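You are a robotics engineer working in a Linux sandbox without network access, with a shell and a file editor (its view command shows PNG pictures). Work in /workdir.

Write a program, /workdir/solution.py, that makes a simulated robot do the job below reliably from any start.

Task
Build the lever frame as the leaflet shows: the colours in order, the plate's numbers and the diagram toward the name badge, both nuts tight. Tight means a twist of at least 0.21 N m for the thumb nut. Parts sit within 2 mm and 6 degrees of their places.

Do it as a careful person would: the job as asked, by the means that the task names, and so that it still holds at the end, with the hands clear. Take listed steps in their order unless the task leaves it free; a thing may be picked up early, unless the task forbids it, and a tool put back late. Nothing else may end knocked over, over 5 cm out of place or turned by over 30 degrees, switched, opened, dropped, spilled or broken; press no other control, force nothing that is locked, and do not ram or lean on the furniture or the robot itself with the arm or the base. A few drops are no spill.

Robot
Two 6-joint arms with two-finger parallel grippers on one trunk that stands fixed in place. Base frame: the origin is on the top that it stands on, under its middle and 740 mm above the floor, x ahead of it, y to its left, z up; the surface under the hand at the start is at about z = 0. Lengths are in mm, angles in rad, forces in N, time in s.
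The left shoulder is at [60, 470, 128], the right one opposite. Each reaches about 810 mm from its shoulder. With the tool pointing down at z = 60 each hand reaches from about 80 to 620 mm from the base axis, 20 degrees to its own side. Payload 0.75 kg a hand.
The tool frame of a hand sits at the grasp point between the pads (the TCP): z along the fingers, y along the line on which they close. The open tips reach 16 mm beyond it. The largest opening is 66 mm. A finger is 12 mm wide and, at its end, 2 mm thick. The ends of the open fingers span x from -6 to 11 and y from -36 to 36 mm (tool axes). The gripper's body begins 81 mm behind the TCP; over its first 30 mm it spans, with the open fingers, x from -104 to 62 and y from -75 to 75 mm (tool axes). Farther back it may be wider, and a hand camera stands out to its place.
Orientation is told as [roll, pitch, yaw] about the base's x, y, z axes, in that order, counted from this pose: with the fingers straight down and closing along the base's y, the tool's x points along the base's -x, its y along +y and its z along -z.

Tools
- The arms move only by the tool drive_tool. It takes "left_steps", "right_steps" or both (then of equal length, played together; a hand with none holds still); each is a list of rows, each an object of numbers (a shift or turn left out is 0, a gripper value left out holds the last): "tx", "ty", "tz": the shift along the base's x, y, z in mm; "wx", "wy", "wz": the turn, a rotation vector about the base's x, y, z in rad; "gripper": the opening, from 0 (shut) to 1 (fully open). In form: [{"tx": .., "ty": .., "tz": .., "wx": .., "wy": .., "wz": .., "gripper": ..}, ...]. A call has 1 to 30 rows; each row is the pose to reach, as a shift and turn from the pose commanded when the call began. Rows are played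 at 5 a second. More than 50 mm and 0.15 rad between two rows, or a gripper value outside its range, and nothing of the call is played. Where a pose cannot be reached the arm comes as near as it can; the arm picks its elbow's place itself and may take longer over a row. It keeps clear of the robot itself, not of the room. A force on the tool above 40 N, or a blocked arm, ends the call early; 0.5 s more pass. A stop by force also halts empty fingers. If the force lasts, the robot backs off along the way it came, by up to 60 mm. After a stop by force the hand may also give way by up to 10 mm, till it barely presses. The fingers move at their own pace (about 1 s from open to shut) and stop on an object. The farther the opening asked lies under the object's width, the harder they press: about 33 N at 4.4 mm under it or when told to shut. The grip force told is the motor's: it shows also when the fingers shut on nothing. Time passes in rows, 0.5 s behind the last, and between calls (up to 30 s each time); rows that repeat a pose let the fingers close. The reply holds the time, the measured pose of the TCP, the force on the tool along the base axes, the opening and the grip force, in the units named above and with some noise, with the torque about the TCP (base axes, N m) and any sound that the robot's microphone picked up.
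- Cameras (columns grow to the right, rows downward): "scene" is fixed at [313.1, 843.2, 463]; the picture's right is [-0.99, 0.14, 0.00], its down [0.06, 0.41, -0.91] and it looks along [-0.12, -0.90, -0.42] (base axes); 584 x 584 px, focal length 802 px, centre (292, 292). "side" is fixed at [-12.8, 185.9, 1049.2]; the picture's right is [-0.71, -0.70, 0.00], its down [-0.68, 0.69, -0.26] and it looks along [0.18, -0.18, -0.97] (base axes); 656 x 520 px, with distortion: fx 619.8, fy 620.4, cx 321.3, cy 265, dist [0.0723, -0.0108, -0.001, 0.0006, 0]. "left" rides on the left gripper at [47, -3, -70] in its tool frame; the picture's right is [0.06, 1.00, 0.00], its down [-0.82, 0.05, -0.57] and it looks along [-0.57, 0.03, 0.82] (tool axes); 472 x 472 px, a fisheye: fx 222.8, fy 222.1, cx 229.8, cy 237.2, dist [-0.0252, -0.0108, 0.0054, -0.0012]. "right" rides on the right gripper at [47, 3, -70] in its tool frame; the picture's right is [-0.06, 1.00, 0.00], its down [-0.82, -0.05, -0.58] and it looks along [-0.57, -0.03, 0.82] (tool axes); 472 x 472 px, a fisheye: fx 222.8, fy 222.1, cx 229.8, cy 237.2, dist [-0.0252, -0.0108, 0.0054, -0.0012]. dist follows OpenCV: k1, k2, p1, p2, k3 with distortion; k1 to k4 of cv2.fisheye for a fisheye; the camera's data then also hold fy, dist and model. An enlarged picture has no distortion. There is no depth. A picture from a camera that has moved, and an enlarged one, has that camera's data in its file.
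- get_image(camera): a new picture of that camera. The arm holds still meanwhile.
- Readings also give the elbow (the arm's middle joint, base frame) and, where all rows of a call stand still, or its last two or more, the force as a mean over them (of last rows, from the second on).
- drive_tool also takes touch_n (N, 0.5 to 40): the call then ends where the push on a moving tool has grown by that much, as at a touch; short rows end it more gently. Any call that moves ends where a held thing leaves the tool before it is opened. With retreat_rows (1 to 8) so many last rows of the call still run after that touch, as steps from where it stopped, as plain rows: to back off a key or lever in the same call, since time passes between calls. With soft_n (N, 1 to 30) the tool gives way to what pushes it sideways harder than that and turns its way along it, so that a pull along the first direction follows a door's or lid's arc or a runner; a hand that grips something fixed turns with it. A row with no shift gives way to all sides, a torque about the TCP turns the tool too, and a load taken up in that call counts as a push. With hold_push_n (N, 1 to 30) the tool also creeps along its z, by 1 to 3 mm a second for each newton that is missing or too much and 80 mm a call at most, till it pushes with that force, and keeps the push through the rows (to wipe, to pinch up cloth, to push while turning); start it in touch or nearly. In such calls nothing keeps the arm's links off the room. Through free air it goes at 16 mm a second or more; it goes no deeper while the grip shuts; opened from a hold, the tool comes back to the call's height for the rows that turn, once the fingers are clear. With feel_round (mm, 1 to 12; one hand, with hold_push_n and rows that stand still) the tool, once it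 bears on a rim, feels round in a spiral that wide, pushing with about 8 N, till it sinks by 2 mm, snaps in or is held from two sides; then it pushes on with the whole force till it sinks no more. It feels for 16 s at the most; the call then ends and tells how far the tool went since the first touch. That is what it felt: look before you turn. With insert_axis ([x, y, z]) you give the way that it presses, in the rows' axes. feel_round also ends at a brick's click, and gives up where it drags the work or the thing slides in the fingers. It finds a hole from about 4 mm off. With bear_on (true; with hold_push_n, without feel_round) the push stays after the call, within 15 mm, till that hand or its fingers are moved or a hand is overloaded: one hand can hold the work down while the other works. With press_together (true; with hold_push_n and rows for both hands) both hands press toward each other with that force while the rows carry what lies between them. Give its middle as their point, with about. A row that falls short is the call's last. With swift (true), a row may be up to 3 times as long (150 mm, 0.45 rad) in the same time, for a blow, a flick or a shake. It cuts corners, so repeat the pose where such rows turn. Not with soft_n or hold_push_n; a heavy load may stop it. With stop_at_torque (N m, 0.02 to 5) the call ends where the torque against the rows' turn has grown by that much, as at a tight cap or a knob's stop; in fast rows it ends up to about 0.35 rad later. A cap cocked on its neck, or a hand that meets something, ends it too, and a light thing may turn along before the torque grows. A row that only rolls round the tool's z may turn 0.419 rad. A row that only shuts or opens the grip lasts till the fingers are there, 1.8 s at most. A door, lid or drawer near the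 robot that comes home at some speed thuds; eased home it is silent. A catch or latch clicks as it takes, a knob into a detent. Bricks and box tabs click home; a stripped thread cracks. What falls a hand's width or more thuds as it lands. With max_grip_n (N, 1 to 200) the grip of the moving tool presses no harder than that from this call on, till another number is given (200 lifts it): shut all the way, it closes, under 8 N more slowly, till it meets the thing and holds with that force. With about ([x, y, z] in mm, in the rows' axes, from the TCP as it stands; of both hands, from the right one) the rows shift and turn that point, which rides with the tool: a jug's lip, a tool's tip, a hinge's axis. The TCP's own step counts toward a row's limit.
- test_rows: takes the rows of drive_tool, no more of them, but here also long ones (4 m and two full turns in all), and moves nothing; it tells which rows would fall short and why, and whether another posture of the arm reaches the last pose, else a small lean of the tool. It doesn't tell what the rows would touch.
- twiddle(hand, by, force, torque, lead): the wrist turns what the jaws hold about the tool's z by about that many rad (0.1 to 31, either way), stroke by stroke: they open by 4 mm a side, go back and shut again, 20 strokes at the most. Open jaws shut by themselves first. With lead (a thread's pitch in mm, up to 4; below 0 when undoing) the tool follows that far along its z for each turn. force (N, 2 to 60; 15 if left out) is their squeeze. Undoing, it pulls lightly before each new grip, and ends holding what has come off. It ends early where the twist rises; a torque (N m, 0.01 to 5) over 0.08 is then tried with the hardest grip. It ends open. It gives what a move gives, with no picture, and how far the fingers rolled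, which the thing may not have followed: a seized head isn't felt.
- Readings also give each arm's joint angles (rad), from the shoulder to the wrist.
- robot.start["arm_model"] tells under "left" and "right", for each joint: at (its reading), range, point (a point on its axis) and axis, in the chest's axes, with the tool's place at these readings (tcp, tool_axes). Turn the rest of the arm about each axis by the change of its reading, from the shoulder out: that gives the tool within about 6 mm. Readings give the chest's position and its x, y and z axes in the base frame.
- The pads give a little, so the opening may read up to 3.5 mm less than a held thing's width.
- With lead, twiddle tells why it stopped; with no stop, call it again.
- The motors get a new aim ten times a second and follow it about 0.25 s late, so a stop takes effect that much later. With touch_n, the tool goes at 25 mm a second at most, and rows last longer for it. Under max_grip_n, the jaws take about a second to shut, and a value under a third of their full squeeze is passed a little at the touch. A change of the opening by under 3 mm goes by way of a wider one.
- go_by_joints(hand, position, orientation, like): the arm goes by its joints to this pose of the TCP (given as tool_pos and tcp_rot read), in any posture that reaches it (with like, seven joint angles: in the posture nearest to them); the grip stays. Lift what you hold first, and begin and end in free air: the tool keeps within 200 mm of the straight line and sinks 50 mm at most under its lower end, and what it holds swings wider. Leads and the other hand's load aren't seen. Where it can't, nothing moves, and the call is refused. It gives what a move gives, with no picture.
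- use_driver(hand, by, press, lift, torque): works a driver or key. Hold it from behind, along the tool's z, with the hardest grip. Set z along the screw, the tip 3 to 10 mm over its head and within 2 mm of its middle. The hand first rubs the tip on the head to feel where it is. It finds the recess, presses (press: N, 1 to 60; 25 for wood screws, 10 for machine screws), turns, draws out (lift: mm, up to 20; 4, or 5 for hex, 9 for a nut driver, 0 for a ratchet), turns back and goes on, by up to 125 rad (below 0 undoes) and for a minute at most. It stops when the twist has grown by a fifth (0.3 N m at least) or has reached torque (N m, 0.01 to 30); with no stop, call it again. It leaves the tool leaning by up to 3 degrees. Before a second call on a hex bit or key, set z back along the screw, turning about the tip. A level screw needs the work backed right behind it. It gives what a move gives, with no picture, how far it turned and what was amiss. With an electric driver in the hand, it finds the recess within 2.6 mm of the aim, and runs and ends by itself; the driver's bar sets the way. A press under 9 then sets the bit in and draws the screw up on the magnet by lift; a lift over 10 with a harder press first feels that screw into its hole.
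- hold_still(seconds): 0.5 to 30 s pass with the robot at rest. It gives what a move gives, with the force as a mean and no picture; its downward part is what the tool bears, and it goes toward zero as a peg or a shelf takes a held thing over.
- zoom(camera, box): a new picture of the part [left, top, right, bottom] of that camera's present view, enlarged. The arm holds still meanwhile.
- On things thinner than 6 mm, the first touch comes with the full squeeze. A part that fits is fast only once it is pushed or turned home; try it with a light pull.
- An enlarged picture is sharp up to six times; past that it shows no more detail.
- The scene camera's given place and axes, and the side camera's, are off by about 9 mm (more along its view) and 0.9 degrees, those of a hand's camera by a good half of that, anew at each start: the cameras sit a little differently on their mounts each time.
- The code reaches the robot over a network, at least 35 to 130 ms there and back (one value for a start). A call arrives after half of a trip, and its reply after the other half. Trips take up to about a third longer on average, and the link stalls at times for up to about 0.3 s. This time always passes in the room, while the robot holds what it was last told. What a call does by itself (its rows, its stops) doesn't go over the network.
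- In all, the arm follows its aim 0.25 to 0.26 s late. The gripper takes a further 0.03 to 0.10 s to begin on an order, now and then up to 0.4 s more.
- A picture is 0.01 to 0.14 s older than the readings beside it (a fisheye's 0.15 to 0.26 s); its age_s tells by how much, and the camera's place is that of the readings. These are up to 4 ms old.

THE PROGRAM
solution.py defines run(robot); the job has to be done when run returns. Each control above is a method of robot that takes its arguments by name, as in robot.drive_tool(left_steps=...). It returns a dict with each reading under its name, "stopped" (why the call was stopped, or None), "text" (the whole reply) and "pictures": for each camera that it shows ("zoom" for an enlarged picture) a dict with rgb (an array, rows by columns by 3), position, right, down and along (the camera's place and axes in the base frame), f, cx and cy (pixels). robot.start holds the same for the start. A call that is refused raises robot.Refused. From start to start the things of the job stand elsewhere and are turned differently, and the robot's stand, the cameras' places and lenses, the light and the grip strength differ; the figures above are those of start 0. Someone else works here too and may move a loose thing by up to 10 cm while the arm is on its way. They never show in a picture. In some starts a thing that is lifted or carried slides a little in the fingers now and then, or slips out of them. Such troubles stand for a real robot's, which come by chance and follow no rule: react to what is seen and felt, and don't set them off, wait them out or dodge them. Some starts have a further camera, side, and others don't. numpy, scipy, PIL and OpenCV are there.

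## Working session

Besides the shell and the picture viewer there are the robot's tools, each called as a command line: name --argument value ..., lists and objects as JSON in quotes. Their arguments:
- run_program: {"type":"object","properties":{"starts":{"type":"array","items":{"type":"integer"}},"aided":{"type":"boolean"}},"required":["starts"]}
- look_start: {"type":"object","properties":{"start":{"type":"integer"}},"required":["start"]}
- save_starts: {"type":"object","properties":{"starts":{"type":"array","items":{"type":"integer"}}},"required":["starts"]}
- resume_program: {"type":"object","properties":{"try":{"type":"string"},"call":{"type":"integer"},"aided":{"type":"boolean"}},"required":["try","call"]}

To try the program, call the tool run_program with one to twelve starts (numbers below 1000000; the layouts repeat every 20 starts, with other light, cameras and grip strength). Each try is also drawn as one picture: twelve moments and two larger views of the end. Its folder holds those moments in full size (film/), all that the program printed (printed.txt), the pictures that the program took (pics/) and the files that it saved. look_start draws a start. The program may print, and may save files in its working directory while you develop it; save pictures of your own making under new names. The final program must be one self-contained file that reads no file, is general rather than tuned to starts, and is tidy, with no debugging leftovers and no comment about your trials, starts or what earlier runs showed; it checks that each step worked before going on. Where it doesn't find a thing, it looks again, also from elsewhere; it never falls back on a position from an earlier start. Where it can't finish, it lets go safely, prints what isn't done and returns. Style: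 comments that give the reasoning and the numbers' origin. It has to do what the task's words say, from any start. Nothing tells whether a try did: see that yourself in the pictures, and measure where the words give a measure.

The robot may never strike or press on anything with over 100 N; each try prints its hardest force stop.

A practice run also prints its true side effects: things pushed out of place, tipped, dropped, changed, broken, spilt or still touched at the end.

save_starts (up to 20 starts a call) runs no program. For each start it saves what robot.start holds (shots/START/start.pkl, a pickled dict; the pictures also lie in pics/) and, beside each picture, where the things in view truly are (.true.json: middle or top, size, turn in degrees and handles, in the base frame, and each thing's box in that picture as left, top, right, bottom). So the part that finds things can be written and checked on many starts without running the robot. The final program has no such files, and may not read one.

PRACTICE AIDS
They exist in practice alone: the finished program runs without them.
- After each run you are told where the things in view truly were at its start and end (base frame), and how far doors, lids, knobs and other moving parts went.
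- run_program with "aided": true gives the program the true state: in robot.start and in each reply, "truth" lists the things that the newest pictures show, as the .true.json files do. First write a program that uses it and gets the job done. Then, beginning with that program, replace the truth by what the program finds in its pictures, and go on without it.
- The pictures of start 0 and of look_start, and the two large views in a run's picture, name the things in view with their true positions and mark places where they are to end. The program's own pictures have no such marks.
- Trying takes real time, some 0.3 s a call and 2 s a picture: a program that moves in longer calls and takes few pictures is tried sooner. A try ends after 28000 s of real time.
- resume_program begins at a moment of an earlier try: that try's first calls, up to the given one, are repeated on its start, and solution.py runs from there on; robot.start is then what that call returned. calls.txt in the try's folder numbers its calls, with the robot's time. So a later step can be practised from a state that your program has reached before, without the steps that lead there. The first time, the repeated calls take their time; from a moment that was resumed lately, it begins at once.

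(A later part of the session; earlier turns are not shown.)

```bash
cd /workdir && cat src/p3_arm.py
```

```text
# ----------------------------------------------------------------------------------------------
# An arm: its readings are some degrees off and its joints stick, and this layer hides both
# ----------------------------------------------------------------------------------------------

JOINTS = [0, 1, 3, 4, 5, 6]     # the readings list seven joints, but the third never moves
WIDEST = 66.0                   # the gripper's largest opening
TIPS = 16.0                     # how far the fingertips reach beyond the TCP
WRIST = 171.0                   # how far the wrist lies behind the TCP
LONGEST_REACH = 596.0           # from shoulder to wrist; at 606 the elbow is straight
SHORT_REACH = 240.0             # folded up further, the hand may meet its own upper arm
POINTING_DOWN = np.diag([-1.0, 1.0, -1.0, 1.0])
# A joint stays this far (rad) behind its aim, whichever way it goes: measured by going to and fro.
# The shoulder's lag, and its droop under the arm's weight, grow with the reach; these are for 400 mm.
FRICTION_LAG = np.array([2.5, 11.5, 5.5, 1.5, 2.0, 1.0]) / 1000
DROOP = np.array([0, -35, 0, 0, 0, 0]) / 1000
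# Roughly the mm that the fingertips go for one rad of each joint.
LEVERAGE = np.array([500, 500, 350, 190, 190, 50])


class Trouble(Exception):
    """A step did not work; the message says what was seen or felt."""


def hand_at(x, y, z, yaw=0.0):
    """Fingers down; at yaw 0 they close along y and the camera is on the robot's side."""
    return standing(x, y, z, yaw) @ POINTING_DOWN


def roll_of(tool):
    """How far the hand is turned about the vertical, whatever its lean."""
    m = tool @ POINTING_DOWN
    return np.arctan2(m[1, 0] - m[0, 1], m[0, 0] + m[1, 1])


def line(a, b, pace, turn=0.11):
    """Hand poses from a (left out) to b, pace mm and turn rad apart at the most.

    The wrist's roll has an end, so the hand never turns through the yaw of 180 degrees."""
    rolls = roll_of(a), roll_of(b)
    a, b = (moved(m, (0, 0, 0, 0, 0, -roll)) for m, roll in zip((a, b), rolls))
    step, roll = difference(b, a), rolls[1] - rolls[0]
    angle = np.hypot(roll, np.linalg.norm(step[3:]))
    count = int(np.ceil(max(np.linalg.norm(step[:3]) / pace, angle / turn, 1)))
    return [moved(moved(a, step * t), (0, 0, 0, 0, 0, rolls[0] + roll * t))
            for t in np.arange(1, count + 1) / count]


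def camera_of(picture):
    return from_axes(picture["right"], picture["down"], picture["along"], picture["position"])


class Arm:
    """All poses that go in and out are true ones, as far as offsets and mount are known."""

    def __init__(self, robot, side):
        self.robot, self.side = robot, side
        model, chest = robot.start["arm_model"][side], np.array(robot.start["chest position"])
        self.home = np.array(model["at"])[JOINTS]
        self.points = np.array(model["point"])[JOINTS] + chest
        self.axes = unit(np.array(model["axis"])[JOINTS])
        self.limits = np.array(model["range"])[JOINTS]
        self.home_tool = from_axes(*model["tool_axes"], model["tcp"] + chest)
        self.offsets = np.zeros(6)      # true joint angles less read ones
        self.joints = self.home         # as read
        self.note(robot.hold_still(seconds=0.5))
        # The pose last commanded: the hand starts out told to point straight down, and sags from it.
        self.aim = hand_at(*self.read[:3, 3])
        if np.linalg.norm(difference(self.aim, self.read)) > 0.05:
            self.aim = self.read
        self.heading = np.zeros(6)      # the way each joint went last
        self.sag, self.drag = np.zeros(6), np.zeros(6)      # what is learned beyond droop and lag
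        self.sag = self.solve(self.aim, self.joints) - self.joints - self.lead(self.joints)
        self.usual_sag = self.sag
        self.goal = self.joints         # where the last move was to end
        self.lens = robot.get_image(camera=side)["pictures"][side]
        self.told_mount = inverse(self.read) @ camera_of(self.lens)
        self.mount = self.told_mount    # the camera's true pose in tool axes

    def forward(self, joints):
        """The tool's pose at these joint angles, and how it changes with each of them."""
        m, axes, points = np.eye(4), [], []
        for axis, point, angle in zip(self.axes, self.points, joints - self.home):
            axes.append(m[:3, :3] @ axis)
            points.append(apply(m, point))
            m = m @ pose(point, axis * angle) @ pose(-point)
        m = m @ self.home_tool
        return m, np.vstack([np.cross(axes, m[:3, 3] - points).T, np.transpose(axes)])

    def solve(self, target, joints):
        for _ in range(40):
            m, rates = self.forward(joints)
            step = np.linalg.lstsq(rates, difference(target, m), rcond=None)[0]
            size = np.abs(step).max()
            joints = joints + step * min(1, 0.3 / max(size, 1e-9))
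            if size < 1e-4:
                return joints
        raise Trouble(f"the {self.side} arm cannot reach {np.round(target[:3, 3])}")

    def reaches(self, target):
        """Whether the hand gets there from its usual posture with every joint short of its end."""
        joints = self.home
        try:
            for step in line(self.home_tool, target, 400, 0.8):
                joints = self.solve(step, joints)
        except Trouble:
            return False
        joints = joints - self.offsets
        inside = (joints > self.limits[:, 0] + 0.1) & (joints < self.limits[:, 1] - 0.1)
        wrist = apply(target, (0, 0, -WRIST))
        reach = np.linalg.norm(wrist - self.points[1])
        if not inside.all() or reach > LONGEST_REACH:
            return False
        if reach > SHORT_REACH:
            return True
        aim = self.forward(joints + self.lead(joints))[0]
        rows = [self.row(raised(aim, z)) for z in (100, -10)]          # 10 mm lower, to be sure
        return "short" not in self.robot.test_rows(**{self.side + "_steps": rows})["text"]

    def row(self, aim):
        return dict(zip(("tx", "ty", "tz", "wx", "wy", "wz"), difference(aim, self.aim).tolist()))

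    def note(self, reply):
        roll, pitch, yaw = reply[self.side + "_tcp_rot"]
        self.read = (standing(*reply[self.side + "_tool_pos"], yaw) @ pose(turn=(0, pitch, 0))
                     @ pose(turn=(roll, 0, 0)) @ POINTING_DOWN)
        # The pose is told more finely than the joint angles, which only pick the posture.
        self.joints = self.solve(self.read, np.array(reply[self.side + "_joint angles"])[JOINTS])
        self.gap = reply[self.side + "_finger_gap"]
        self.torque = reply[self.side + "_ft_torque"][2]       # about the vertical

    @property
    def pose(self):
        return self.forward(self.joints + self.offsets)[0]

    def lead(self, joints):
        """How far each joint's aim must lie from these angles for it to come to rest on them."""
        reach = np.linalg.norm((apply(self.forward(joints)[0], (0, 0, -110)) - self.points[1])[:2]) / 400
        lag = FRICTION_LAG * [1, reach, 1, 1, 1, 1] + self.drag
        return self.sag + DROOP * reach + lag * self.heading

    def play(self, aims, grip=None, squeeze=200):
        """Sets the fingers' opening, then sends the aims; a step too long for one row takes several."""
        path = [self.aim]
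        for aim in aims:
            path += line(path[-1], aim, 48, 0.14)
        path = path[grip is None:]              # a first row that stands still waits for the fingers
        while path:
            some, path, options = path[:30], path[30:], {}
            rows = [self.row(aim) for aim in some]
            if grip is not None:
                rows[0]["gripper"], options["max_grip_n"] = min(grip / WIDEST, 1.0), squeeze
            reply = self.robot.drive_tool(**{self.side + "_steps": rows}, **options)
            self.note(reply)
            self.aim, grip = some[-1], None
            behind = difference(self.aim, self.read)
            if reply["stopped"] or np.linalg.norm(behind[:3]) > 45 or np.linalg.norm(behind[3:]) > 0.25:
                self.lose_aim()
                raise Trouble(f"the {self.side} arm: {reply['stopped'] or 'it fell short'}")

    def lose_aim(self):
        """After the robot has moved by itself its aim is not known; it lies near the reading."""
        self.aim, self.goal = self.read, self.joints
        self.heading = np.zeros(6)
        self.sag = self.usual_sag = self.sag - self.lead(self.joints)

    def move(self, *targets, pace=35, grip=None, touching=False, rest=1):
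        """Straight lines through the targets, at pace mm a row.

        Each joint's aim leads by its friction lag. What lag is left at the end is learned, unless
        the hand is touching something: then it is the push (about 1 N a mm)."""
        joints, aims = (self.goal if touching else self.joints), []
        here = self.forward(joints + self.offsets)[0]
        for target in targets:
            steps = line(here, target, pace)
            for step in steps:
                before = joints
                joints = self.solve(step, joints + self.offsets) - self.offsets
                going = np.abs(joints - before) * LEVERAGE * len(steps) > 0.25
                self.heading = np.where(going, np.sign(joints - before), self.heading)
                aims.append(self.forward(joints + self.lead(joints))[0])
            if pace > 15 and target is not targets[-1]:
                aims.append(aims[-1])           # at speed the arm would cut the corner
            here = target
        self.goal = joints
        self.play(aims + aims[-1:] * rest, grip)
        if touching:
            return
        missed = self.goal - self.joints        # part of it is chance, so only part is made up for
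        if pace > 10:
            self.sag, self.drag = self.sag + 0.5 * missed, 0.5 * self.drag
        else:
            self.sag = self.sag + 0.4 * missed
            self.drag = np.clip(self.drag + 0.4 * missed * self.heading, -FRICTION_LAG, FRICTION_LAG)
        # No joint sags by 1 degree more than usual: that much is an error in the aim as noted here.
        excess = self.sag - np.clip(self.sag, self.usual_sag - 0.017, self.usual_sag + 0.017)
        if excess.any():
            self.sag = self.sag - excess
            self.aim = self.forward(self.solve(self.aim, self.joints) - excess)[0]

    def settle(self, target, within=0.7, point=(0, 0, TIPS), height=1.5, turn=0.015, tries=8):
        """Corrects till this point of the tool is where target puts it: sideways, and in height."""
        for _ in range(tries):
            tool, rates = self.forward(self.joints + self.offsets)
            off = apply(target, point) - apply(tool, point)
            if np.abs(difference(target, tool)[3:]).max() > turn:
                self.move(target, pace=10)
            elif np.linalg.norm(off[:2]) > within or abs(off[2]) > height:
                # The wrist joints only move in jumps, so the big joints take up the rest; and the
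                # shoulder, which jumps too, is left alone if the others keep the height well enough.
                rates = rates[:3, :3] + np.cross(rates[3:, :3].T, tool[:3, :3] @ point).T
                change = np.zeros(6)
                change[[0, 2]] = np.linalg.lstsq(rates[:2, [0, 2]], off[:2], rcond=None)[0]
                if abs(off[2] - rates[2] @ change[:3]) > 0.8 * height:
                    change[:3] = np.linalg.solve(rates, off)
                self.move(self.forward(self.joints + self.offsets + change)[0], pace=10)
            else:
                return

    def twist(self, target, grip=None, squeeze=200):
        """Turns the hand on the spot, with no lead for friction: gripping again and again shakes
        the joints loose, and they would creep by all of the lead."""
        self.heading, aims = np.zeros(6), []
        for step in line(self.forward(self.goal + self.offsets)[0], target, 5, 0.135):
            self.goal = self.solve(step, self.goal + self.offsets) - self.offsets
            aims.append(self.forward(self.goal + self.lead(self.goal))[0])
        self.play(aims, grip, squeeze)

    def grip(self, opening):
        """Opens or shuts the fingers where they are."""
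        self.play([self.aim], opening)

    def look(self, points=None):
        """A view from the hand's camera: the whole picture, or enlarged to hold these points."""
        if points is None:
            picture = self.robot.get_image(camera=self.side)["pictures"][self.side]
        else:
            pixels = lens_pixels(self.lens, apply(inverse(self.pose @ self.mount), points))
            size = self.lens["rgb"].shape[0]
            low = np.clip(pixels.min(0) - 4, 0, size - 40)
            high = np.clip(pixels.max(0) + 4, low + 40, size)
            box = [int(edge) for edge in (*low, *high)]
            picture = self.robot.zoom(camera=self.side, box=box)["pictures"]["zoom"]
        # The arm creeps a little after a move; the camera's data say where it has got to.
        self.read = camera_of(picture) @ inverse(self.told_mount)
        self.joints = self.solve(self.read, self.joints)
        tool = self.pose
        return View(picture, tool @ self.mount, fingers_shape(self.gap).solids_at(tool))


def corners(place, x, y, z):
    return apply(place, [(a, b, c) for a in x for b in y for c in z])


def calibrate(arms, fingers, sightings):
    """Finds each arm's joint offsets and camera mount, and the base's pose, from what they saw.

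    fingers: for each arm, its fingers' fit in camera axes. sightings: (arm, its joints, the base's
    fit in camera axes). Returns the base's pose and each sighting's misfit, in sigmas."""
    # What to expect of the offsets (rad) and of the mount (mm, rad), from the robot's description.
    spread = np.tile([0.03, 0.01, 0.01, 0.05, 0.05, 0.05, 5, 5, 7, 0.007, 0.007, 0.007], len(arms))
    arm, joints, seen = sightings[0]
    first = arm.forward(joints + arm.offsets)[0] @ arm.mount @ seen.pose

    def take(x):
        for arm, own in zip(arms, (x[3:] * spread).reshape(-1, 12)):
            arm.offsets, arm.mount = own[:6], moved(arm.told_mount, own[6:])
        return standing(first[0, 3] + x[0], first[1, 3] + x[1], 0, yaw_of(first) + x[2] / 100)

    def misfit(seen, expected):
        # Beyond the picture's own error, the arm bends and the model errs by 0.3 mm and 0.1 degree.
        doubt = np.linalg.inv(seen.information + 1e-3 * np.eye(6)) + np.diag([0.3] * 3 + [0.0017] * 3) ** 2
        error = difference(inverse(seen.pose) @ expected, np.eye(4))
        return np.linalg.solve(np.linalg.cholesky(doubt), error)

    def misfits(x):
        base = take(x)
        of_base = [misfit(seen, inverse(arm.forward(joints + arm.offsets)[0] @ arm.mount) @ base)
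                   for arm, joints, seen in sightings]
        of_fingers = [misfit(seen, inverse(arm.mount)) for arm, seen in zip(arms, fingers)]
        return np.concatenate(of_base + of_fingers + [x[3:]])

    best = least_squares(misfits, np.zeros(3 + len(spread)), x_scale="jac", ftol=1e-4)
    return take(best.x), np.linalg.norm(best.fun[:6 * len(sightings)].reshape(-1, 6), axis=1)
```

```bash
cd /workdir && cat src/p4_bench.py src/p5_watch.py
```

```text
# ----------------------------------------------------------------------------------------------
# The bench: where the things are, and the ways between them
# ----------------------------------------------------------------------------------------------

QUARTER = np.pi / 2


class Part:
    def __init__(self, name, shape, place):
        self.name, self.shape = name, shape
        self.carrier, self.local = None, place  # the hand or base it goes with, and its pose there

    @property
    def pose(self):
        return self.carrier.pose @ self.local if self.carrier else self.local

    @pose.setter
    def pose(self, place):
        self.local = inverse(self.carrier.pose) @ place if self.carrier else place

    def goes_with(self, carrier):
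        place, self.carrier = self.pose, carrier
        self.pose = place


def heights(shape, place):
    return apply(place, shape.hull)[:, 2]


class Bench:
    def __init__(self, robot):
        self.robot = robot
        self.arms = self.left, self.right = Arm(robot, "left"), Arm(robot, "right")
        self.known = []                         # the parts that have been seen, and not missed since

    def other(self, arm):
        return self.right if arm is self.left else self.left

    def load(self, arm):
        return next((part for part in self.known if part.carrier is arm), None)

    def blockers(self, but=None):
        solids = [part.shape.solids_at(part.pose) for part in self.known if part is not but]
        return np.concatenate([NOTHING] + solids)

    def room(self, arm, tool, gap, but=()):
        """How far the hand at this pose, and what it holds, stay from everything but these things."""
        shape, load = hand_shape(round(gap)), self.load(arm)
        bodies = [(shape, tool)] + ([(load.shape, tool @ load.local)] if load else [])
        others = [(part.shape, part.pose) for part in self.known if part not in (load, *but)]
        others += [(LEAFLET, np.eye(4)), (COLUMN, np.eye(4))]
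        others += [(hand_shape(WIDEST), hand.read) for hand in self.arms if hand not in (arm, *but)]
        gaps = [clearance(*body, *other) for body in bodies for other in others]
        # Only the fingers may go down among the boards' pegs and rims, which are 14 mm high.
        gaps.append(heights(shape, tool)[shape.hull[:, 2] < -40].min() - 14)
        return min(gaps + [heights(*body).min() for body in bodies[1:]])

    def in_the_clear(self, arm, tool, gap):
        """This pose, raised if need be till the hand and its load are out from among the levers."""
        above = (raised(tool, height) for height in range(0, 150, 10))
        return next((place for place in above if self.room(arm, place, gap) > 7), tool)

    def travel(self, arm, target, grip=None):
        """Takes the hand there by the shortest way that keeps 15 mm off all things."""
        start, gap = arm.pose, max(arm.gap, grip or 0)
        ends = [(end[:3, 3], self.room(arm, end, gap)) for end in (start, target)]

        @functools.cache
        def passes(i, j):
            poses, k = line(spots[i], spots[j], 5, 0.04), 0
            while k < len(poses):
                # Near its ends the way cannot be freer than they are.
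                need = min(15, *(room - 3 + 0.1 * np.linalg.norm(poses[k][:3, 3] - end)
                                 for end, room in ends))
                spare = self.room(arm, poses[k], gap) - need
                if spare < 0:
                    return False
                k += 1 + int(spare / 10)
            return True

        # Ways lead over things, or along the free strip between the work and the robot.
        aside = 130 if arm is self.left else -130
        spots = [start, target]
        for end in (start, target):
            rises = [0] + [z - end[2, 3] for z in range(80, 290, 34) if z > end[2, 3] + 10]
            spots += [pose((x, y, z)) @ end for x, y in ((0, 0), (-80, 0), (-80, aside), (0, aside))
                      for z in rises if (x or y or z) and (not x or end[0, 3] + x > 140)]
        places = np.array([spot[:3, 3] for spot in spots])
        costs = np.linalg.norm(places[:, None] - places, axis=2) + 60      # corners take time too
        reaches = functools.cache(lambda i: i < 2 or arm.reaches(spots[i]))
        while True:
            before = dijkstra(costs, indices=0, return_predecessors=True)[1]
            if before[1] < 0:
                raise Trouble(f"the {arm.side} hand finds no free way")
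            way = [1]
            while way[0]:
                way.insert(0, before[way[0]])
            for i, j in zip(way, way[1:]):
                if not reaches(j):
                    costs[:, j] = np.inf
                    break
                if not passes(i, j):
                    costs[i, j] = np.inf
                    break
            else:
                return arm.move(*[spots[i] for i in way[1:]], grip=grip, rest=2)

    def park(self, arm):
        """High over the board on its own side, the hand is out of the other one's way."""
        place = hand_at(290, 310 if arm is self.left else -310, 225)
        if np.linalg.norm(difference(place, arm.pose)[:3]) > 40:
            self.travel(arm, place)

    def back_off(self, arm):
        """Straight up is the way out of every socket and stud, and over whatever has fallen."""
        here = arm.pose
        for rise in np.arange(205 - here[2, 3], 10, -20):
            if arm.reaches(raised(here, rise)):
                return arm.move(raised(here, rise), pace=10)

# ----------------------------------------------------------------------------------------------
# Finding the parts, and keeping an eye on them
# ----------------------------------------------------------------------------------------------

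PAD_X = 3.7                     # the middle of the fingertips, in tool axes
ROUND_SHAPES = (PILLAR, NUT)
# The leaflet's levers 1 to 6, and their paint's red, green and blue as a share of the table's.
PAINTS = {"yellow": (0.91, 0.76, 0.24), "red": (0.80, 0.28, 0.24), "blue": (0.36, 0.43, 0.59),
          "black": (0.31, 0.30, 0.31), "brown": (0.56, 0.39, 0.29), "white": (1.12, 1.15, 1.21)}
# How a part that has toppled lies on the table.
TOPPLED = {LEVER: [pose((-17 * s, 0, 8.9), (0, s * QUARTER, 0)) for s in (1, -1)]
           + [pose((0, 17 * s, 21.8), (s * QUARTER, 0, 0)) for s in (1, -1)],
           PILLAR: [pose((-17, 0, 8.95), (0, QUARTER, 0))]}
# Where a hand looks from: mm from the middle of what it looks at, and its yaw. The fingers hide a
# third of the view, and another third each time.
LOOKOUTS = [(25, 0, 0), (-30, 0, 0), (0, 45, -1.1), (0, -45, 1.1), (75, 0, 0)]


def level(place, z):
    return standing(place[0, 3], place[1, 3], z, yaw_of(place))


def at_rest(seen, z):
    """A pose as seen, less the picture's errors if that leaves it upright, or at height z as well."""
    if tilt_of(seen) > 0.07:
        return seen
    return level(seen, z if abs(seen[2, 3] - z) < 3 else seen[2, 3])


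def surroundings(points, place, margin=8):
    """A box round a part's points. Enlarged more than this, rounded edges are too broad to find."""
    low, high = points.min(0), points.max(0)
    x, y = ((min(low[i], -16) - margin, max(high[i], 16) + margin) for i in (0, 1))
    return corners(place, x, y, (low[2], high[2]))


def doubt(shape, sideways, height, tilt):
    """The spread for a fit. Its ends being off tells a shape's yaw; a pillar shows no yaw at all."""
    yaw = {PILLAR: 0.001, NUT: 0.12}.get(shape, 0.4 * sideways / np.abs(shape.hull[:, :2]).max())
    return np.array([sideways, sideways, height, tilt, tilt, yaw])


def paint_of(view, place, blockers):
    """The name of a lever's colour, from its block. The view's lighter part is mostly the table."""
    spots = [(x, y, BLOCK_TOP) for x in (-5, 0, 5) for y in (-18, -13, 10, 14, 18)]
    spots += [(x, y, z) for x in span(9) for y in (-15, -5, 5, 15) for z in (16, 22, 28)]
    spots += [(x, y, z) for x in span(4) for y in span(21.9) for z in (16, 22, 28)]
    spots = apply(place, spots)
    solids = np.concatenate([LEVER.solids_at(place), blockers, view.blockers])
    pixels = view.pixels(spots)
    pixels = pixels[view.shows(spots, pixels) & ~hidden(view.camera[:3, 3], spots, solids)]
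    if len(pixels) < 4:
        return None
    light = view.image.sum(2)
    low, high = np.percentile(light, (70, 92))
    white = np.median(view.image[(light > low) & (light < high)], 0)
    paint = np.median(view.colours(pixels), 0).clip(0) / white
    return min(PAINTS, key=lambda name: np.linalg.norm(np.log((paint + 0.06) / np.add(PAINTS[name], 0.06))))


class Watch(Bench):
    def __init__(self, robot):
        super().__init__(robot)
        # Till a part is seen, its pose only says where to begin looking: the base is in front of
        # the robot, the levers' board on the left and the fittings' board on the right.
        left, right = (standing(x, y, BOARD_TOP, -QUARTER) for x, y in ((265, 320), (225, -285)))
        self.base = Part("base", BASE, standing(280, 45, 0, -QUARTER))
        self.levers = [Part(f"{paint} lever", LEVER, left) for paint in PAINTS]
        self.pillars = [Part("pillar", PILLAR, right) for _ in range(2)]
        self.nuts = [Part("nut", NUT, right) for _ in range(2)]
        self.plate, self.diagram = Part("plate", PLATE, right), Part("diagram", DIAGRAM, right)

    def look(self, arm, points=None):
        view, other = arm.look(points), self.other(arm)
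        hand = hand_shape(round(other.gap)).solids_at(other.pose)
        view.blockers = np.concatenate([view.blockers, hand])
        return view

    def base_in(self, view):
        """The base's best fit in a view from above, wherever it stands within 110 mm."""
        yaws = yaw_of(self.base.pose) + np.radians(np.arange(-30, 31, 5))
        rests = [standing(0, 0, z) for z in (-12, 12)]      # an arm not yet calibrated errs as much
        guesses = search(view, BASE, rests, self.base.pose[:2, 3], 110, yaws, most=4)
        fits = [fit([view], BASE, guess, [6, 6, 12, 0.06, 0.06, 0.03], starts=2) for guess in guesses]
        return max(fits, key=lambda seen: seen.count, default=Fit(self.base.pose))

    def survey(self):
        """Calibrates both arms on the base, which each of them looks at from four sides or more."""
        fingers, sightings = [], []
        for arm in self.arms:
            self.park(arm)
            shape = fingers_shape(arm.gap)
            shape.solids = NOTHING
            view = View(arm.look().lens, arm.told_mount)
            seen = fit([view], shape, np.eye(4), [5, 4, 7, 0.008, 0.008, 0.008])
            seen.pose = inverse(arm.told_mount) @ seen.pose
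            arm.mount = inverse(seen.pose)
            fingers.append(seen)
        for arm, side in zip(self.arms, (1, -1)):
            own = []
            for x, y, z, yaw in ((300, 130, 210, 0), (270, 70, 150, -1.57), (290, 0, 150, 0),
                                 (220, 40, 180, 0.79), (240, 90, 200, -0.6), (310, 30, 200, 0.4)):
                if len(own) < 4:
                    arm.move(hand_at(x, 20 + side * y, z, side * yaw), rest=2)
                    view = arm.look()
                    seen = self.base_in(view)
                    seen.pose = inverse(view.camera) @ seen.pose
                    if seen.support > 0.7:
                        own.append((arm, arm.joints, seen))
            self.park(arm)
            if len(own) < 3:
                raise Trouble(f"the {arm.side} hand does not see the base")
            sightings += own
        self.base.pose, misfits = calibrate(self.arms, fingers, sightings)
        say('survey', np.round(misfits.max(), 1), [round(float(f.support), 2) for f in fingers + [s[2] for s in sightings]], np.round(xyzw(self.base.pose), 1))
        if misfits.max() > 6:                   # a false sighting; true ones stay within 3 sigmas
            del sightings[misfits.argmax()]
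            self.base.pose, misfits = calibrate(self.arms, fingers, sightings)
        if misfits.max() > 6:
            raise Trouble("the views of the base disagree")
        self.known.append(self.base)

    def lookouts(self, middle):
        """Takes an empty hand to one place after another over this spot, and then all over the
        table, and yields it and the middle of what it sees. At 205 mm it passes over everything."""
        elsewhere = [np.array([x, y]) for x in (170, 350) for y in range(-400, 401, 160)]
        elsewhere.sort(key=lambda spot: np.linalg.norm(spot - middle))
        tours = [(middle, lookout) for lookout in LOOKOUTS] + [(spot, LOOKOUTS[0]) for spot in elsewhere]
        for spot, (x, y, yaw) in tours:
            tool = hand_at(max(spot[0] + x, 190), spot[1] + y, 205, yaw)
            for arm in self.arms[::1 if spot[1] > 0 else -1]:
                if not self.load(arm) and arm.reaches(tool):
                    self.park(self.other(arm))
                    if self.room(arm, tool, WIDEST) > 10:
                        self.travel(arm, tool, WIDEST)
                        yield arm, spot
                        break

    def vacant(self, shape, place):
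        """Whether a shape could be there, or would take up the room of a known part."""
        core = apply(place, (shape.hull + shape.hull.mean(0)) / 2)
        solids = self.blockers()
        return (solids[..., :3] @ core.T + solids[..., 3:] < 0).all(1).any(0).mean() < 0.1

    def spot(self, arm, view, middle, parts, fallen):
        """Poses of things shaped like these parts, best first: guessed in the whole view, and
        borne out by an enlarged one."""
        shape, blockers = parts[0].shape, self.blockers()
        z = PLATE_REST if shape is PLATE else BOARD_TOP
        if fallen:                              # on the table or a board, the base, or the plate
            floors = (3, 20, 58) if shape in ROUND_SHAPES else (3, 20)
            rests = [raised(rest, floor) for rest in [np.eye(4)] + TOPPLED.get(shape, []) for floor in floors]
            yaws, spread = np.arange(0, 360, 10), doubt(shape, 3, 4, 0.08)
        else:
            rests, spread = [standing(0, 0, z)], doubt(shape, 3, 3, 0.005)
            yaws = np.arange(-130, -49, 10 if shape is LEVER else 5)
        if shape is NUT or shape is PILLAR and not fallen:
            yaws = [0, 10, 20]
        guesses = search(view, shape, rests, middle, 175, np.radians(yaws), blockers,
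                         10 + 2 * len(parts), lambda place: self.vacant(shape, place))
        fits = [fit([view], shape, guess, spread, blockers, starts=2) for guess in guesses]
        tried, proved = [], []
        for seen in sorted(fits, key=lambda seen: -seen.evidence):
            if (seen.support > 0.45 and len(tried) < len(parts) + (5 if fallen else 2)
                    and all(apart(seen.pose, other, shape) for other in tried)):
                tried.append(seen.pose)
                close = self.look(arm, surroundings(shape.hull, seen.pose))
                first = seen
                seen = fit([close], shape, seen.pose, spread * [0.6, 0.6, 1, 1, 1, 1], blockers)
                if shape not in ROUND_SHAPES:   # front and back differ in a few edges only
                    turned = fit([close], shape, seen.pose @ standing(0, 0, 0, np.pi), spread, blockers)
                    say('     turned', round(turned.support, 2))
                    if turned.support > seen.support + (0 if fallen else 0.08):
                        seen = turned
                say('   spot', parts[0].name.split()[-1], int(fallen), round(first.support, 2), round(first.count), '->', round(seen.support, 2), round(seen.count), np.round(xyzw(seen.pose)))
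                proved.append(seen)
        proved.sort(key=lambda seen: -seen.support)
        return [at_rest(seen.pose, z) for seen in proved if seen.support > 0.62]

    def find(self, parts):
        """Looks for parts that lie near each other, till all are found."""
        missing = [part for part in parts if part not in self.known]
        if not missing:
            return
        for k, (arm, middle) in enumerate(self.lookouts(missing[0].pose[:2, 3])):
            view = self.look(arm)
            # The big shapes go first, since they hide others; at first only upright ones count.
            for fallen in (False, True)[:k + 1]:
                for shape in (DIAGRAM, PLATE, LEVER, PILLAR, NUT):
                    alike = [part for part in missing if part.shape is shape]
                    places = self.spot(arm, view, middle, alike, fallen) if alike else []
                    for place in places:
                        others = [shape.solids_at(p) for p in places if apart(p, place, shape, 20)]
                        paint = shape is LEVER and paint_of(view, place, np.concatenate([self.blockers()] + others))
                        part = next((p for p in alike if p in missing and
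                                     (shape is not LEVER or p.name == f"{paint} lever")), None)
                        if part and self.vacant(shape, place):
                            say('FOUND', part.name, np.round(xyzw(place), 1))
                            part.carrier, part.pose = None, place
                            missing.remove(part)
                            self.known.append(part)
            if not missing:
                return
        raise Trouble("not found: " + ", ".join(part.name for part in missing))

    def find_base(self):
        for arm, _ in self.lookouts(self.base.pose[:2, 3]):
            seen = self.base_in(self.look(arm))
            say('BASE', round(seen.support, 2), np.round(xyzw(seen.pose), 1))
            if seen.support > 0.6:
                self.base.pose = level(seen.pose, 0)
                return self.known.append(self.base)
        raise Trouble("not found: base")

    def miss(self, part, why):
        self.known.remove(part)
        raise Trouble(f"the {part.name} {why}")

    def refit(self, views, part, guess, spread, pivot=(0, 0, 0)):
        """A part's fit near guess, or five times as far off if it fits clearly better there."""
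        blockers = self.blockers(part)
        seen = fit(views, part.shape, guess, spread, blockers, pivot)
        if seen.support < 0.88:
            farther = fit(views, part.shape, guess, 5 * np.array(spread), blockers, pivot)
            if farther.support > seen.support + 0.08:
                say('   wide', round(seen.support, 2), round(farther.support, 2))
                return farther
        return seen

    def glance(self, arm, part):
        """A close look at a part that nothing holds. Notes where it is, and returns the fit."""
        close = self.look(arm, surroundings(part.shape.hull, part.pose))
        spread = doubt(part.shape, 2, *((0.7, 0.003) if tilt_of(part.pose) < 0.01 else (2, 0.02)))
        seen = self.refit([close], part, part.pose, spread)
        say('check', part.name, round(seen.support, 2), np.round(xyzw(inverse(part.pose) @ seen.pose), 1))
        if seen.support > 0.55:
            part.pose = at_rest(seen.pose, part.pose[2, 3])
        return seen

    def locate_base(self, views, near):
        """Notes where the base is; the fit is to be best near this point."""
        pivot = apply(inverse(self.base.pose), near) * [1, 1, 0]
        seen = self.refit(views, self.base, level(self.base.pose, 0),
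                          [1.5, 1.5, 1, 0.003, 0.003, 0.006], pivot)
        say('   base', round(seen.support, 2), np.round(xyzw(inverse(self.base.pose) @ seen.pose), 1))
        if seen.support < 0.45:
            self.miss(self.base, "is not where it was")
        self.base.pose = seen.pose

    def sight(self, arm, mark=None, eye=None):
        """Notes how the held part sits in the fingers, and where the base is if mark is a point of it.

        eye: the hand that looks, if it is the other one."""
        part, eye = self.load(arm), eye or arm
        # The part can slide on the pads and swing about the line between them, but hardly otherwise.
        across = np.abs(part.local[1, :3]) > 0.7
        spread = np.r_[np.where(across, 0.4, 1.0), np.where(across, 0.03, 0.007)]
        if part.shape in ROUND_SHAPES:
            spread[5] = doubt(part.shape, 1, 1, 1)[5]
        pads = apply(inverse(part.local), (PAD_X, 0, TIPS - 3))
        hull = part.shape.hull
        for margin in (8, 35):
            points = surroundings(hull[hull[:, 2] < 40] if eye is arm else hull, part.pose, margin)
            if mark is not None:
                points = np.vstack([points, corners(self.base.pose @ pose(mark), *[span(8)] * 3)])
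            close = self.look(eye, points)
            seen = self.refit([close], part, part.pose, spread * (1 + (eye is not arm)), pads)
            say('sight', part.name, round(seen.support, 2), np.round(xyzw(inverse(part.pose) @ seen.pose), 1), arm.gap)
            if seen.support > 0.5:
                part.pose = seen.pose
                if mark is not None:
                    self.locate_base([close, self.look(eye)], part.pose[:3, 3])
                return
        raise Trouble(f"the {part.name} is not seen in the fingers")

    def height(self, part, place=None):
        """How high the highest point of a part's foot is on the base."""
        foot = part.shape.hull * [1, 1, 0]
        return apply(inverse(self.base.pose) @ (part.pose if place is None else place), foot)[:, 2].max()

    def confirm(self, eye, part, seat, within):
        """Looks whether a part that was let go sits at seat on the base. Returns how much higher it is."""
        close = self.look(eye, surroundings(part.shape.hull, self.base.pose @ seat))
        self.locate_base([close, self.look(eye)], part.pose[:3, 3])
        place, spread = self.base.pose @ seat, doubt(part.shape, 0.5, 2, 0)
        spread[3:5] = np.minimum(1 / np.abs(part.shape.hull[:, 1::-1]).max(0), 0.02)
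        seen = self.refit([close], part, place, spread)
        off = apply(inverse(place), seen.pose[:3, 3])
        say('CONFIRM', part.name, round(seen.support, 2), np.round(xyzw(inverse(place) @ seen.pose), 1), round(self.height(part, seen.pose) - seat[2, 3], 1))
        if seen.support < 0.5:
            self.miss(part, "is not seen in its place")
        if self.height(part, seen.pose) > seat[2, 3] + within or np.linalg.norm(off[:2]) > 3:
            part.pose = seen.pose
            raise Trouble(f"the {part.name} does not sit in its place")
        part.carrier, part.local = self.base, seat
        return off[2]
```

```bash
cd /workdir && cat src/p6_handle.py src/p7_steps.py
```

```text
# ----------------------------------------------------------------------------------------------
# Taking a part, however it has come to lie, and getting over mishaps
# ----------------------------------------------------------------------------------------------

TWELVE = np.arange(12) * np.pi / 6
# The hold for fitting a shape: the tool's pose in its axes, and its width between the fingers.
HOLDS = {
    LEVER: (hand_at(0, PAD_X - 2, 97, QUARTER), 6),
    PILLAR: (hand_at(PAD_X, 0, PILLAR_TOP + 3), 18),
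    # Off its middle, so that the camera comes down beyond the last lever.
    PLATE: (hand_at(55, 0, TIPS - 2, np.pi), 50),
    NUT: (hand_at(PAD_X, 0, TIPS + 2.5), 29),
    # It hangs from its middle; the hand leans, or the wrist would not reach as far as the groove.
    DIAGRAM: (pose((15, 0, DIAGRAM_TOP - 4), (0, 0.5, 0)) @ hand_at(0, 0, 0, np.pi), 5)}
# Where else the fingertips can take a shape: a point of it, and each yaw with the width there.
PINCHES = {
    LEVER: ((0, -2, 55), [(0, 11), (QUARTER, 6), (np.pi, 11), (-QUARTER, 6)]),
    PILLAR: ((0, 0, 22), [(yaw, 18) for yaw in TWELVE]),
    PLATE: ((0, 0, 3), [(0, 50), (np.pi, 50)]),
    NUT: ((0, 0, 9), [(yaw, 29) for yaw in TWELVE]),
    DIAGRAM: ((0, 0, DIAGRAM_TOP - 15), [(0, 5), (np.pi, 5)])}
# Spots on the bare strip of table between the robot and the work.
SPARE_SPOTS = [(165, 15), (150, -50), (150, 80), (135, 150), (135, -100)]


def holds(shape):
    tool, width = HOLDS[shape]
    return [(standing(0, 0, 0, yaw) @ tool, width) for yaw in (TWELVE if shape in ROUND_SHAPES else [0])]


def pinches(shape, leans):
    """Makeshift holds, with the hand leaning either way and the tips 5 mm beyond the point."""
    point, sides = PINCHES[shape]
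    return [(standing(*point, yaw) @ pose(turn=(0, way * lean, 0)) @ hand_at(PAD_X, 0, TIPS - 5), width)
            for yaw, width in sides for lean in leans for way in (1, -1)]


def grasps_by_rank(shape):
    """First the holds for fitting. Then those that can stand the part on the table: at 0.8 rad the
    hand leans as much on taking a lying part as on standing it up. Last, those that only move it."""
    return holds(shape), pinches(shape, (0.1, 0.35, 0.8)), pinches(shape, (1.25, QUARTER))


class Handling(Watch):
    def worth(self, arm, tool, gap, part, least):
        """How handy this pose of the hand is; -inf if it leans too far or has less room than least."""
        if tool[2, 2] > -0.55 or abs(tool[2, 1]) > 0.4:
            return -np.inf
        room = self.room(arm, tool, gap, (part, self.other(arm)))       # that one will step aside
        return min(room, 12) - 3 * abs(roll_of(tool)) - 8 * tool[2, 2] if room > least else -np.inf

    def choose(self, arm, part, place, grasps, least=-3):
        """The handiest of these grasps of a part at place, with its width and the fingers' opening."""
        floor = heights(part.shape, place).min()
        for spare in (22, 10):                  # between two levers there is room for 10 mm only
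            options = []
            for grasp, width in grasps:
                tool, opening = place @ grasp, min(width + spare, WIDEST)
                if floor < PLATE_REST - 6:      # on a flat surface, the tips stay just above it
                    tool = raised(tool, max(0, floor + 1 - apply(tool, (PAD_X, 0, TIPS))[2]))
                options.append((self.worth(arm, tool, opening, part, least), tool, width, opening))
            for worth, tool, width, opening in sorted(options, key=lambda option: -option[0]):
                if worth > -np.inf and arm.reaches(tool) and arm.reaches(raised(tool, 50)):
                    return inverse(place) @ tool, width, opening
        return None

    def pick(self, arm, part, grasp, width, opening):
        self.park(self.other(arm))
        over = heights(part.shape, part.pose).max() - apply(part.pose @ grasp, (0, 0, TIPS))[2]
        self.travel(arm, self.in_the_clear(arm, raised(part.pose @ grasp, over + 18), opening), opening)
        if self.glance(arm, part).support <= 0.55:
            self.miss(part, "is not where it was")
        tool = part.pose @ grasp
        arm.move(pose((0, 0, arm.pose[2, 3] - tool[2, 3])) @ tool, raised(tool, over), tool, pace=12)
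        arm.settle(tool, 0.9)
        arm.grip(0)
        say('gap', arm.gap, np.round(xyzw(inverse(tool) @ arm.pose), 1))
        if not width - 3.5 < arm.gap < width + 2:           # the pads give by up to 3.5 mm
            self.miss(part, f"is {width} mm wide, but the fingers closed to {arm.gap:.0f} mm")
        part.goes_with(arm)
        # The fingers draw the part into their middle.
        part.local[1, 3] -= apply(part.local, apply(grasp, (0, 0, TIPS)))[1]
        here = arm.pose
        arm.move(raised(here, 16), pace=6, rest=0)          # gently off its peg or out of its rim
        arm.move(self.in_the_clear(arm, raised(here, 32), arm.gap), pace=20)

    def hold(self, arm):
        """The tool's pose in the axes of the part that it holds."""
        part = self.load(arm)
        grasp = inverse(part.local)
        if part.shape in ROUND_SHAPES:          # however a round part is turned, the hand is not
            grasp = standing(0, 0, 0, -roll_of(grasp)) @ grasp
        return grasp

    def let_go(self, arm, wider, rise):
        self.load(arm).goes_with(None)
        arm.grip(min(arm.gap + wider, WIDEST))
        if rise:
            arm.move(raised(arm.pose, rise), pace=12)

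    def spare_place(self, arm, taker):
        """Where to put the held part so that taker gets a better hold of it; upright if it can be."""
        part = self.load(arm)
        fitting, standing_up, _ = grasps_by_rank(part.shape)
        rests = [(np.eye(4), fitting)] + [(rest, standing_up) for rest in TOPPLED.get(part.shape, [])]
        grasp = inverse(part.local)
        for rest, wanted in rests:
            if part.shape is PILLAR and rest is not rests[0][0]:    # it lies on any of its sides
                rest = min((rest @ standing(0, 0, 0, yaw) for yaw in TWELVE), key=lambda m: (m @ grasp)[2, 2])
            for spot in SPARE_SPOTS:
                places = [standing(*spot, 0, yaw) @ rest for yaw in TWELVE]
                options = [(self.worth(arm, raised(place @ grasp, 8), arm.gap + 16, None, 7), place)
                           for place in places]
                for worth, place in sorted(options, key=lambda option: -option[0]):
                    if worth > 0 and arm.reaches(place @ grasp):
                        part.carrier, local = None, part.local
                        choice = self.choose(taker, part, place, wanted, 4)
                        part.carrier, part.local = arm, local
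                        if choice:
                            return place
        raise Trouble(f"there is no room to put the {part.name} down")

    def set_down(self, arm, taker):
        part = self.load(arm)
        self.park(self.other(arm))
        place = self.spare_place(arm, taker)

        def at(z):
            return raised(place, z) @ inverse(part.local)

        self.travel(arm, at(35))
        self.sight(arm)
        arm.move(at(5), pace=12)
        arm.settle(at(5), 2, tries=2)
        arm.move(at(-1.5), touching=True, pace=2)
        top = heights(part.shape, place).max() - apply(arm.pose, (0, 0, TIPS))[2]
        self.let_go(arm, 16, top + 25)
        part.pose = pose((*(part.pose - place)[:2, 3], 0)) @ place

    def fetch(self, arm, part):
        """Gets the part into this hand, in the hold for fitting it. If it lies out of the hand's
        reach, as the left stud's parts do, or has toppled, it goes by way of the table."""
        for _ in range(4):
            if part.carrier is arm:
                off = difference(self.hold(arm), HOLDS[part.shape][0])
                if np.linalg.norm(off[:3]) < 20 and np.linalg.norm(off[3:]) < 0.2:
                    return self.park(self.other(arm))
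            if part.carrier in self.arms:
                self.set_down(part.carrier, arm)
            self.find([part])
            for hand, grasps in ((hand, grasps) for grasps in grasps_by_rank(part.shape)
                                 for hand in (arm, self.other(arm))):
                choice = self.choose(hand, part, part.pose, grasps)
                if choice:
                    self.pick(hand, part, *choice)
                    break
            else:
                self.miss(part, "lies where no hand can get at it")
        raise Trouble(f"the {arm.side} hand gets no good hold of the {part.name}")

    def recover(self, part):
        """After a mishap with this part: frees the hands, and looks at what may have moved."""
        for arm in self.arms:
            arm.note(self.robot.hold_still(seconds=0.5))
            load = self.load(arm)
            if load and arm.gap < 1.5:
                load.goes_with(None)
                self.known.remove(load)
            if not self.load(arm) and arm.gap < WIDEST - 10:
                arm.grip(arm.gap + 10)
            self.back_off(arm)
        if self.base not in self.known:
            self.find_base()
        if part.carrier in self.arms:
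            return
        # What fell may have knocked its neighbours over.
        near = [other for other in self.known if other.carrier is None and other is not self.base
                and np.linalg.norm((other.pose - part.pose)[:2, 3]) < 130]
        arm, _ = next(self.lookouts(part.pose[:2, 3]))
        gone = [other for other in near if 0 < self.glance(arm, other).support <= 0.4]
        self.known = [other for other in self.known if other not in gone]
        self.find([part] + [other for other in gone if other is not part])

# ----------------------------------------------------------------------------------------------
# The leaflet's steps
# ----------------------------------------------------------------------------------------------

PLATE_Z = SLAB_TOP + PILLAR_TOP
NUT_Z = PLATE_Z + PLATE_TOP
THREAD_START = 65.0             # a nut slides this far down its stud before the thread takes it
LEDGE = 57.5                    # under its thread the stud is thicker, and a hole can catch there
STROKE = np.pi / 6              # either way; any farther and the fingers meet the end lever
TIGHT = 0.31                    # N m: half as much again as asked, and short of the fingers' slip


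class Job(Handling):
    def dip_in(self, arm, eye, part, seat, corner, mouth, lean, way):
        """Sockets and groove have under 0.5 mm of play and no chamfer, and the arm is good to 1 mm.
        So the part leans, dips its lowest corner in, slides it into the mouth's corner, and stands up.

        way: the corner's places, in mm inward of and above the mouth's corner, and the lean's share."""
        inward, mark = -np.sign(corner), apply(seat, mouth)

        def at(x, y, z, share):
            dipped = pose(np.add(mouth, [x * inward[0], y * inward[1], z]), share * np.radians(lean))
            return self.base.pose @ seat @ dipped @ pose(np.negative(corner)) @ self.hold(arm)

        self.travel(arm, at(*way[0]))
        if eye is not arm:
            self.travel(eye, self.base.pose @ pose((-60, -85, 225), (0.7, 0, 0)) @ hand_at(0, 0, 0, QUARTER), WIDEST)
            self.sight(arm, mark, eye)
        for _ in range(4):
            arm.move(at(2, 2, 9, 1), pace=10)
            self.sight(arm, mark, eye)
            arm.move(at(2, 2, 3, 1), pace=5)
            arm.settle(at(2, 2, 3, 1), 0.8, apply(part.local, corner), turn=0.015 if eye is arm else 0.008)
            arm.move(*[at(*place) for place in way[1:]], at(-0.5, -0.5, -mouth[2] - 0.5, 0),
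                     touching=True, pace=1.5)
            self.sight(arm, mark, eye)
            say('SEAT', part.name, np.round(xyzw(inverse(self.base.pose @ seat) @ part.pose), 1))
            if self.height(part) < SLAB_TOP + 6:            # on the rim it would be 12 mm up
                self.let_go(arm, 9, 50)
                return self.confirm(eye, part, seat, 4)
            arm.move(at(0, 0, 6, 0), touching=True, pace=5)
        raise Trouble(f"the {part.name} does not go in")

    def set_lever(self, lever, x):
        self.fetch(self.left, lever)
        way = [(12, 0, 24, 0.5), (2, 2, -2.5, 1), (-2, -2, -5, 1), (-1.5, -1.5, -9, 0.5)]
        self.dip_in(self.left, self.left, lever, standing(x, ROW_Y, SLAB_TOP), (-9, -22, 0),
                    (-9.3, -22.3, GRID_TOP - SLAB_TOP), (3, -4.5, 0), way)

    def set_diagram(self, diagram):
        """The hand that holds the diagram sees it edge-on, so the other one watches from the front.
        It swings in the fingers if its foot drags, so it goes to one wall after the other."""
        self.fetch(self.right, diagram)
        way = [(2, 0, 24, 0.5), (3, 2, -2.5, 1), (3, -2, -4, 1), (2, -0.3, -5, 1), (-2, -0.3, -6, 1),
               (-2, -0.5, -9, 0.9)]
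        self.dip_in(self.right, self.left, diagram, standing(0, GROOVE_Y, SLAB_TOP), (80, 6, 0),
                    (80.4, 6.4, GROOVE_TOP - SLAB_TOP), (-6, 3, 0), way)

    def over(self, arm, axis):
        """A function that gives the hand's pose for the held part at a height on this axis of the base."""
        return lambda z, x=0, y=0: self.base.pose @ axis @ pose((x, y, z)) @ self.hold(arm)

    def slip_on(self, arm, axis, top, mark, lookout):
        """Lines the held part's holes up over what ends at height top, and slips it on by 8 mm.

        lookout: how far above and beside that the part is while the camera takes aim."""
        part, at = self.load(arm), self.over(arm, axis)
        for _ in range(6):
            arm.move(at(top + lookout[0], lookout[1]), pace=10)
            self.sight(arm, mark)
            arm.move(at(top + 3), pace=5)
            arm.settle(at(top + 3), 0.5, part.local[:3, 3], turn=0.006 if part.shape is PLATE else 0.015)
            say('over', np.round(xyzw(inverse(self.base.pose @ axis) @ part.pose), 1))
            arm.move(at(top - 8), touching=True, pace=1.5)
            self.sight(arm)
            say('ON', np.round(xyzw(inverse(self.base.pose @ axis) @ part.pose), 1), round(self.height(part) - top, 1))
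            if self.height(part) < top - 3:
                return
            arm.move(at(top + 6), touching=True, pace=5)
        raise Trouble(f"the {part.name} does not slip on")

    def pass_ledge(self, arm, axis):
        """Lowers the held part to the plate's height, 5 mm under the ledge; if it catches, stirs it."""
        part, at = self.load(arm), self.over(arm, axis)
        for radius in (0, 1.5, 2.5, 3.5):
            stir = [at(LEDGE - 3, radius * np.cos(a), radius * np.sin(a)) for a in TWELVE if radius]
            arm.move(*stir, at(PLATE_Z - 2), touching=True, pace=2)
            self.sight(arm)
            say('LEDGE', radius, np.round(xyzw(inverse(self.base.pose @ axis) @ part.pose), 1), round(self.height(part), 1))
            if self.height(part) < LEDGE - 2:
                return
        raise Trouble(f"the {part.name} catches on a stud")

    def stud(self, side):
        """The hand that works at a stud, and the stud's axes: its camera goes on the outer side."""
        arm = self.right if side > 0 else self.left
        return arm, standing(side * STUD_X, ROW_Y, 0, np.pi * (side > 0))

    def put_on_stud(self, part, side):
        arm, stud = self.stud(side)
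        self.fetch(arm, part)
        self.travel(arm, self.over(arm, stud)(STUD_TOP + 32, 12))
        # From 20 mm above and 12 mm aside, the camera sees the stud's top past the part.
        self.slip_on(arm, stud, STUD_TOP, apply(stud, (0, 0, STUD_TOP)), (20, 12))

    def set_pillar(self, pillar, side):
        arm, stud = self.stud(side)
        self.put_on_stud(pillar, side)
        self.pass_ledge(arm, stud)
        arm.move(self.over(arm, stud)(SLAB_TOP - 1), touching=True, pace=4)
        self.let_go(arm, 12, 45)
        self.confirm(arm, pillar, raised(stud, SLAB_TOP), 5)

    def set_plate(self, plate):
        arm, row, top = self.right, standing(0, ROW_Y, 0), SLAB_TOP + LEVER_TOP
        handles = row @ pose((0, 2, 0))         # the middle of the levers' handles and catches
        mark = (STUD_X, ROW_Y, STUD_TOP)
        self.fetch(arm, plate)
        at = self.over(arm, handles)
        self.travel(arm, at(top + 22, 0, -30))          # right over the base, it would hide it
        self.sight(arm, mark)
        self.slip_on(arm, handles, top, mark, (9, 0))
        arm.move(at(top - 35, 0, -1), at(STUD_TOP + 12, 0, -2), touching=True, pace=4)
        self.slip_on(arm, row, STUD_TOP, mark, (8, 0))
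        self.pass_ledge(arm, row)
        self.let_go(arm, 12, 95)
        self.confirm(arm, plate, raised(row, PLATE_Z), 3)

    def set_nut(self, nut, side):
        arm, stud = self.stud(side)
        place = inverse(self.base.pose @ stud) @ nut.pose
        if nut.carrier in self.arms or np.linalg.norm(place[:2, 3]) > 5 or place[2, 3] > STUD_TOP - 3:
            self.put_on_stud(nut, side)
            self.let_go(arm, 11, 0)
            z = THREAD_START
        else:                                   # its thread may have taken, so it is not pulled off
            z = np.clip(place[2, 3], NUT_Z, THREAD_START)
            self.park(self.other(arm))
            above = self.base.pose @ stud @ raised(HOLDS[NUT][0], z + 25)
            self.travel(arm, self.in_the_clear(arm, above, 39), 39)
            arm.move(above, pace=10)
        self.tighten(arm, nut, stud, z + self.confirm(arm, nut, raised(stud, z), 4))

    def tighten(self, arm, nut, stud, z):
        """Runs the nut down with a light grip, which slips when it is home, and then tightens it.

        With a pitch of 1.25 mm it takes some 40 strokes; after every ten the hand takes aim anew."""
        def at(turn, height):
            return self.base.pose @ stud @ standing(0, 0, height, turn) @ hand_at(PAD_X - 0.5, 0, TIPS)

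        idle, home = [], False                  # idle: the wrist's own friction, read as a torque
        for _ in range(12):
            tips = aim = max(z, NUT_Z + 4)
            arm.move(at(STROKE, tips), pace=5, grip=39)
            arm.settle(at(STROKE, tips), 0.7)
            if home:
                for turn in np.arange(STROKE, -STROKE, -0.05):      # 0.07 N m a step once it is seated
                    before = arm.torque
                    arm.twist(at(turn, tips), grip=0 if turn == STROKE else None)
                    say('   t', round(np.degrees(turn)), arm.torque, arm.gap, np.round(xyzw(inverse(at(turn, tips)) @ arm.pose), 1))
                    if (before + arm.torque) / 2 - np.median(idle) > TIGHT:
                        arm.grip(39)
                        arm.move(raised(at(0, tips), 25), pace=10)
                        return self.confirm(arm, nut, raised(stud, NUT_Z), 3)
                home = False
            else:
                for _ in range(10):
                    arm.twist(at(-STROKE, aim), grip=0, squeeze=12)
                    say('   s', arm.torque, arm.gap, np.round(xyzw(inverse(at(-STROKE, tips)) @ arm.pose), 1))
                    if arm.gap < 24:
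                        raise Trouble("the nut is not between the fingers")
                    idle.append(arm.torque)
                    home = arm.torque > min(np.median(idle), 0.06) + 0.08
                    if home:
                        break
                    aim += 0.4 * difference(at(-STROKE, tips), arm.pose)[2]
                    arm.twist(at(STROKE, aim), grip=39)
            arm.twist(at(0, aim), grip=39)
            z += self.confirm(arm, nut, raised(stud, z), 4)
            say('nut z', round(z, 1))
        raise Trouble("the nut does not get tight")

    def take_stock(self):
        if self.base not in self.known:
            self.survey()
        self.find(self.levers)
        self.find([self.diagram, self.plate] + self.pillars + self.nuts)

    def steps(self):
        """What the leaflet shows, in its order: each step's name, its method, the part and its place."""
        steps = [(f"the {lever.name}", self.set_lever, lever, x) for lever, x in zip(self.levers, SOCKET_X)]
        sides = (("left", -1), ("right", 1))
        for parts in (self.pillars, self.nuts):
            parts.sort(key=lambda part: -part.pose[1, 3])
        steps += [(f"the {name} pillar", self.set_pillar, p, side) for p, (name, side) in zip(self.pillars, sides)]
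        steps += [("the plate", self.set_plate, self.plate)]
        steps += [(f"the {name} nut", self.set_nut, n, side) for n, (name, side) in zip(self.nuts, sides)]
        return steps + [("the diagram", self.set_diagram, self.diagram)]

    def manage(self, step, *arguments):
        """Tries a step up to six times, and returns whether it worked."""
        for attempt in range(6):
            try:
                if attempt and arguments:
                    self.recover(arguments[0])
                step(*arguments)
                return True
            except (Trouble, self.robot.Refused) as trouble:
                print("Setback:", trouble)
                say('TROUBLE', trouble, report(self, *arguments[:1]))
        return False

    def withdraw(self):
        """Leaves both hands empty and clear of the work."""
        for arm in self.arms:
            for step in (self.free_hand, self.park):
                self.manage(functools.partial(step, arm))

    def free_hand(self, arm):
        if self.load(arm) and arm.gap > 1.5:
            self.back_off(arm)
            self.set_down(arm, arm)
        elif arm.pose[2, 3] < 150:
            arm.grip(min(arm.gap + 10, WIDEST))
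            self.back_off(arm)


def run(robot):
    job = Job(robot)
    stocked = job.manage(job.take_stock)
    steps = job.steps()
    while stocked and steps and job.manage(*steps[0][1:]):
        print("Fitted:", steps.pop(0)[0])
    job.withdraw()
    print("Not done: " + ", ".join(step[0] for step in steps) if steps else "The lever frame is built.")
```

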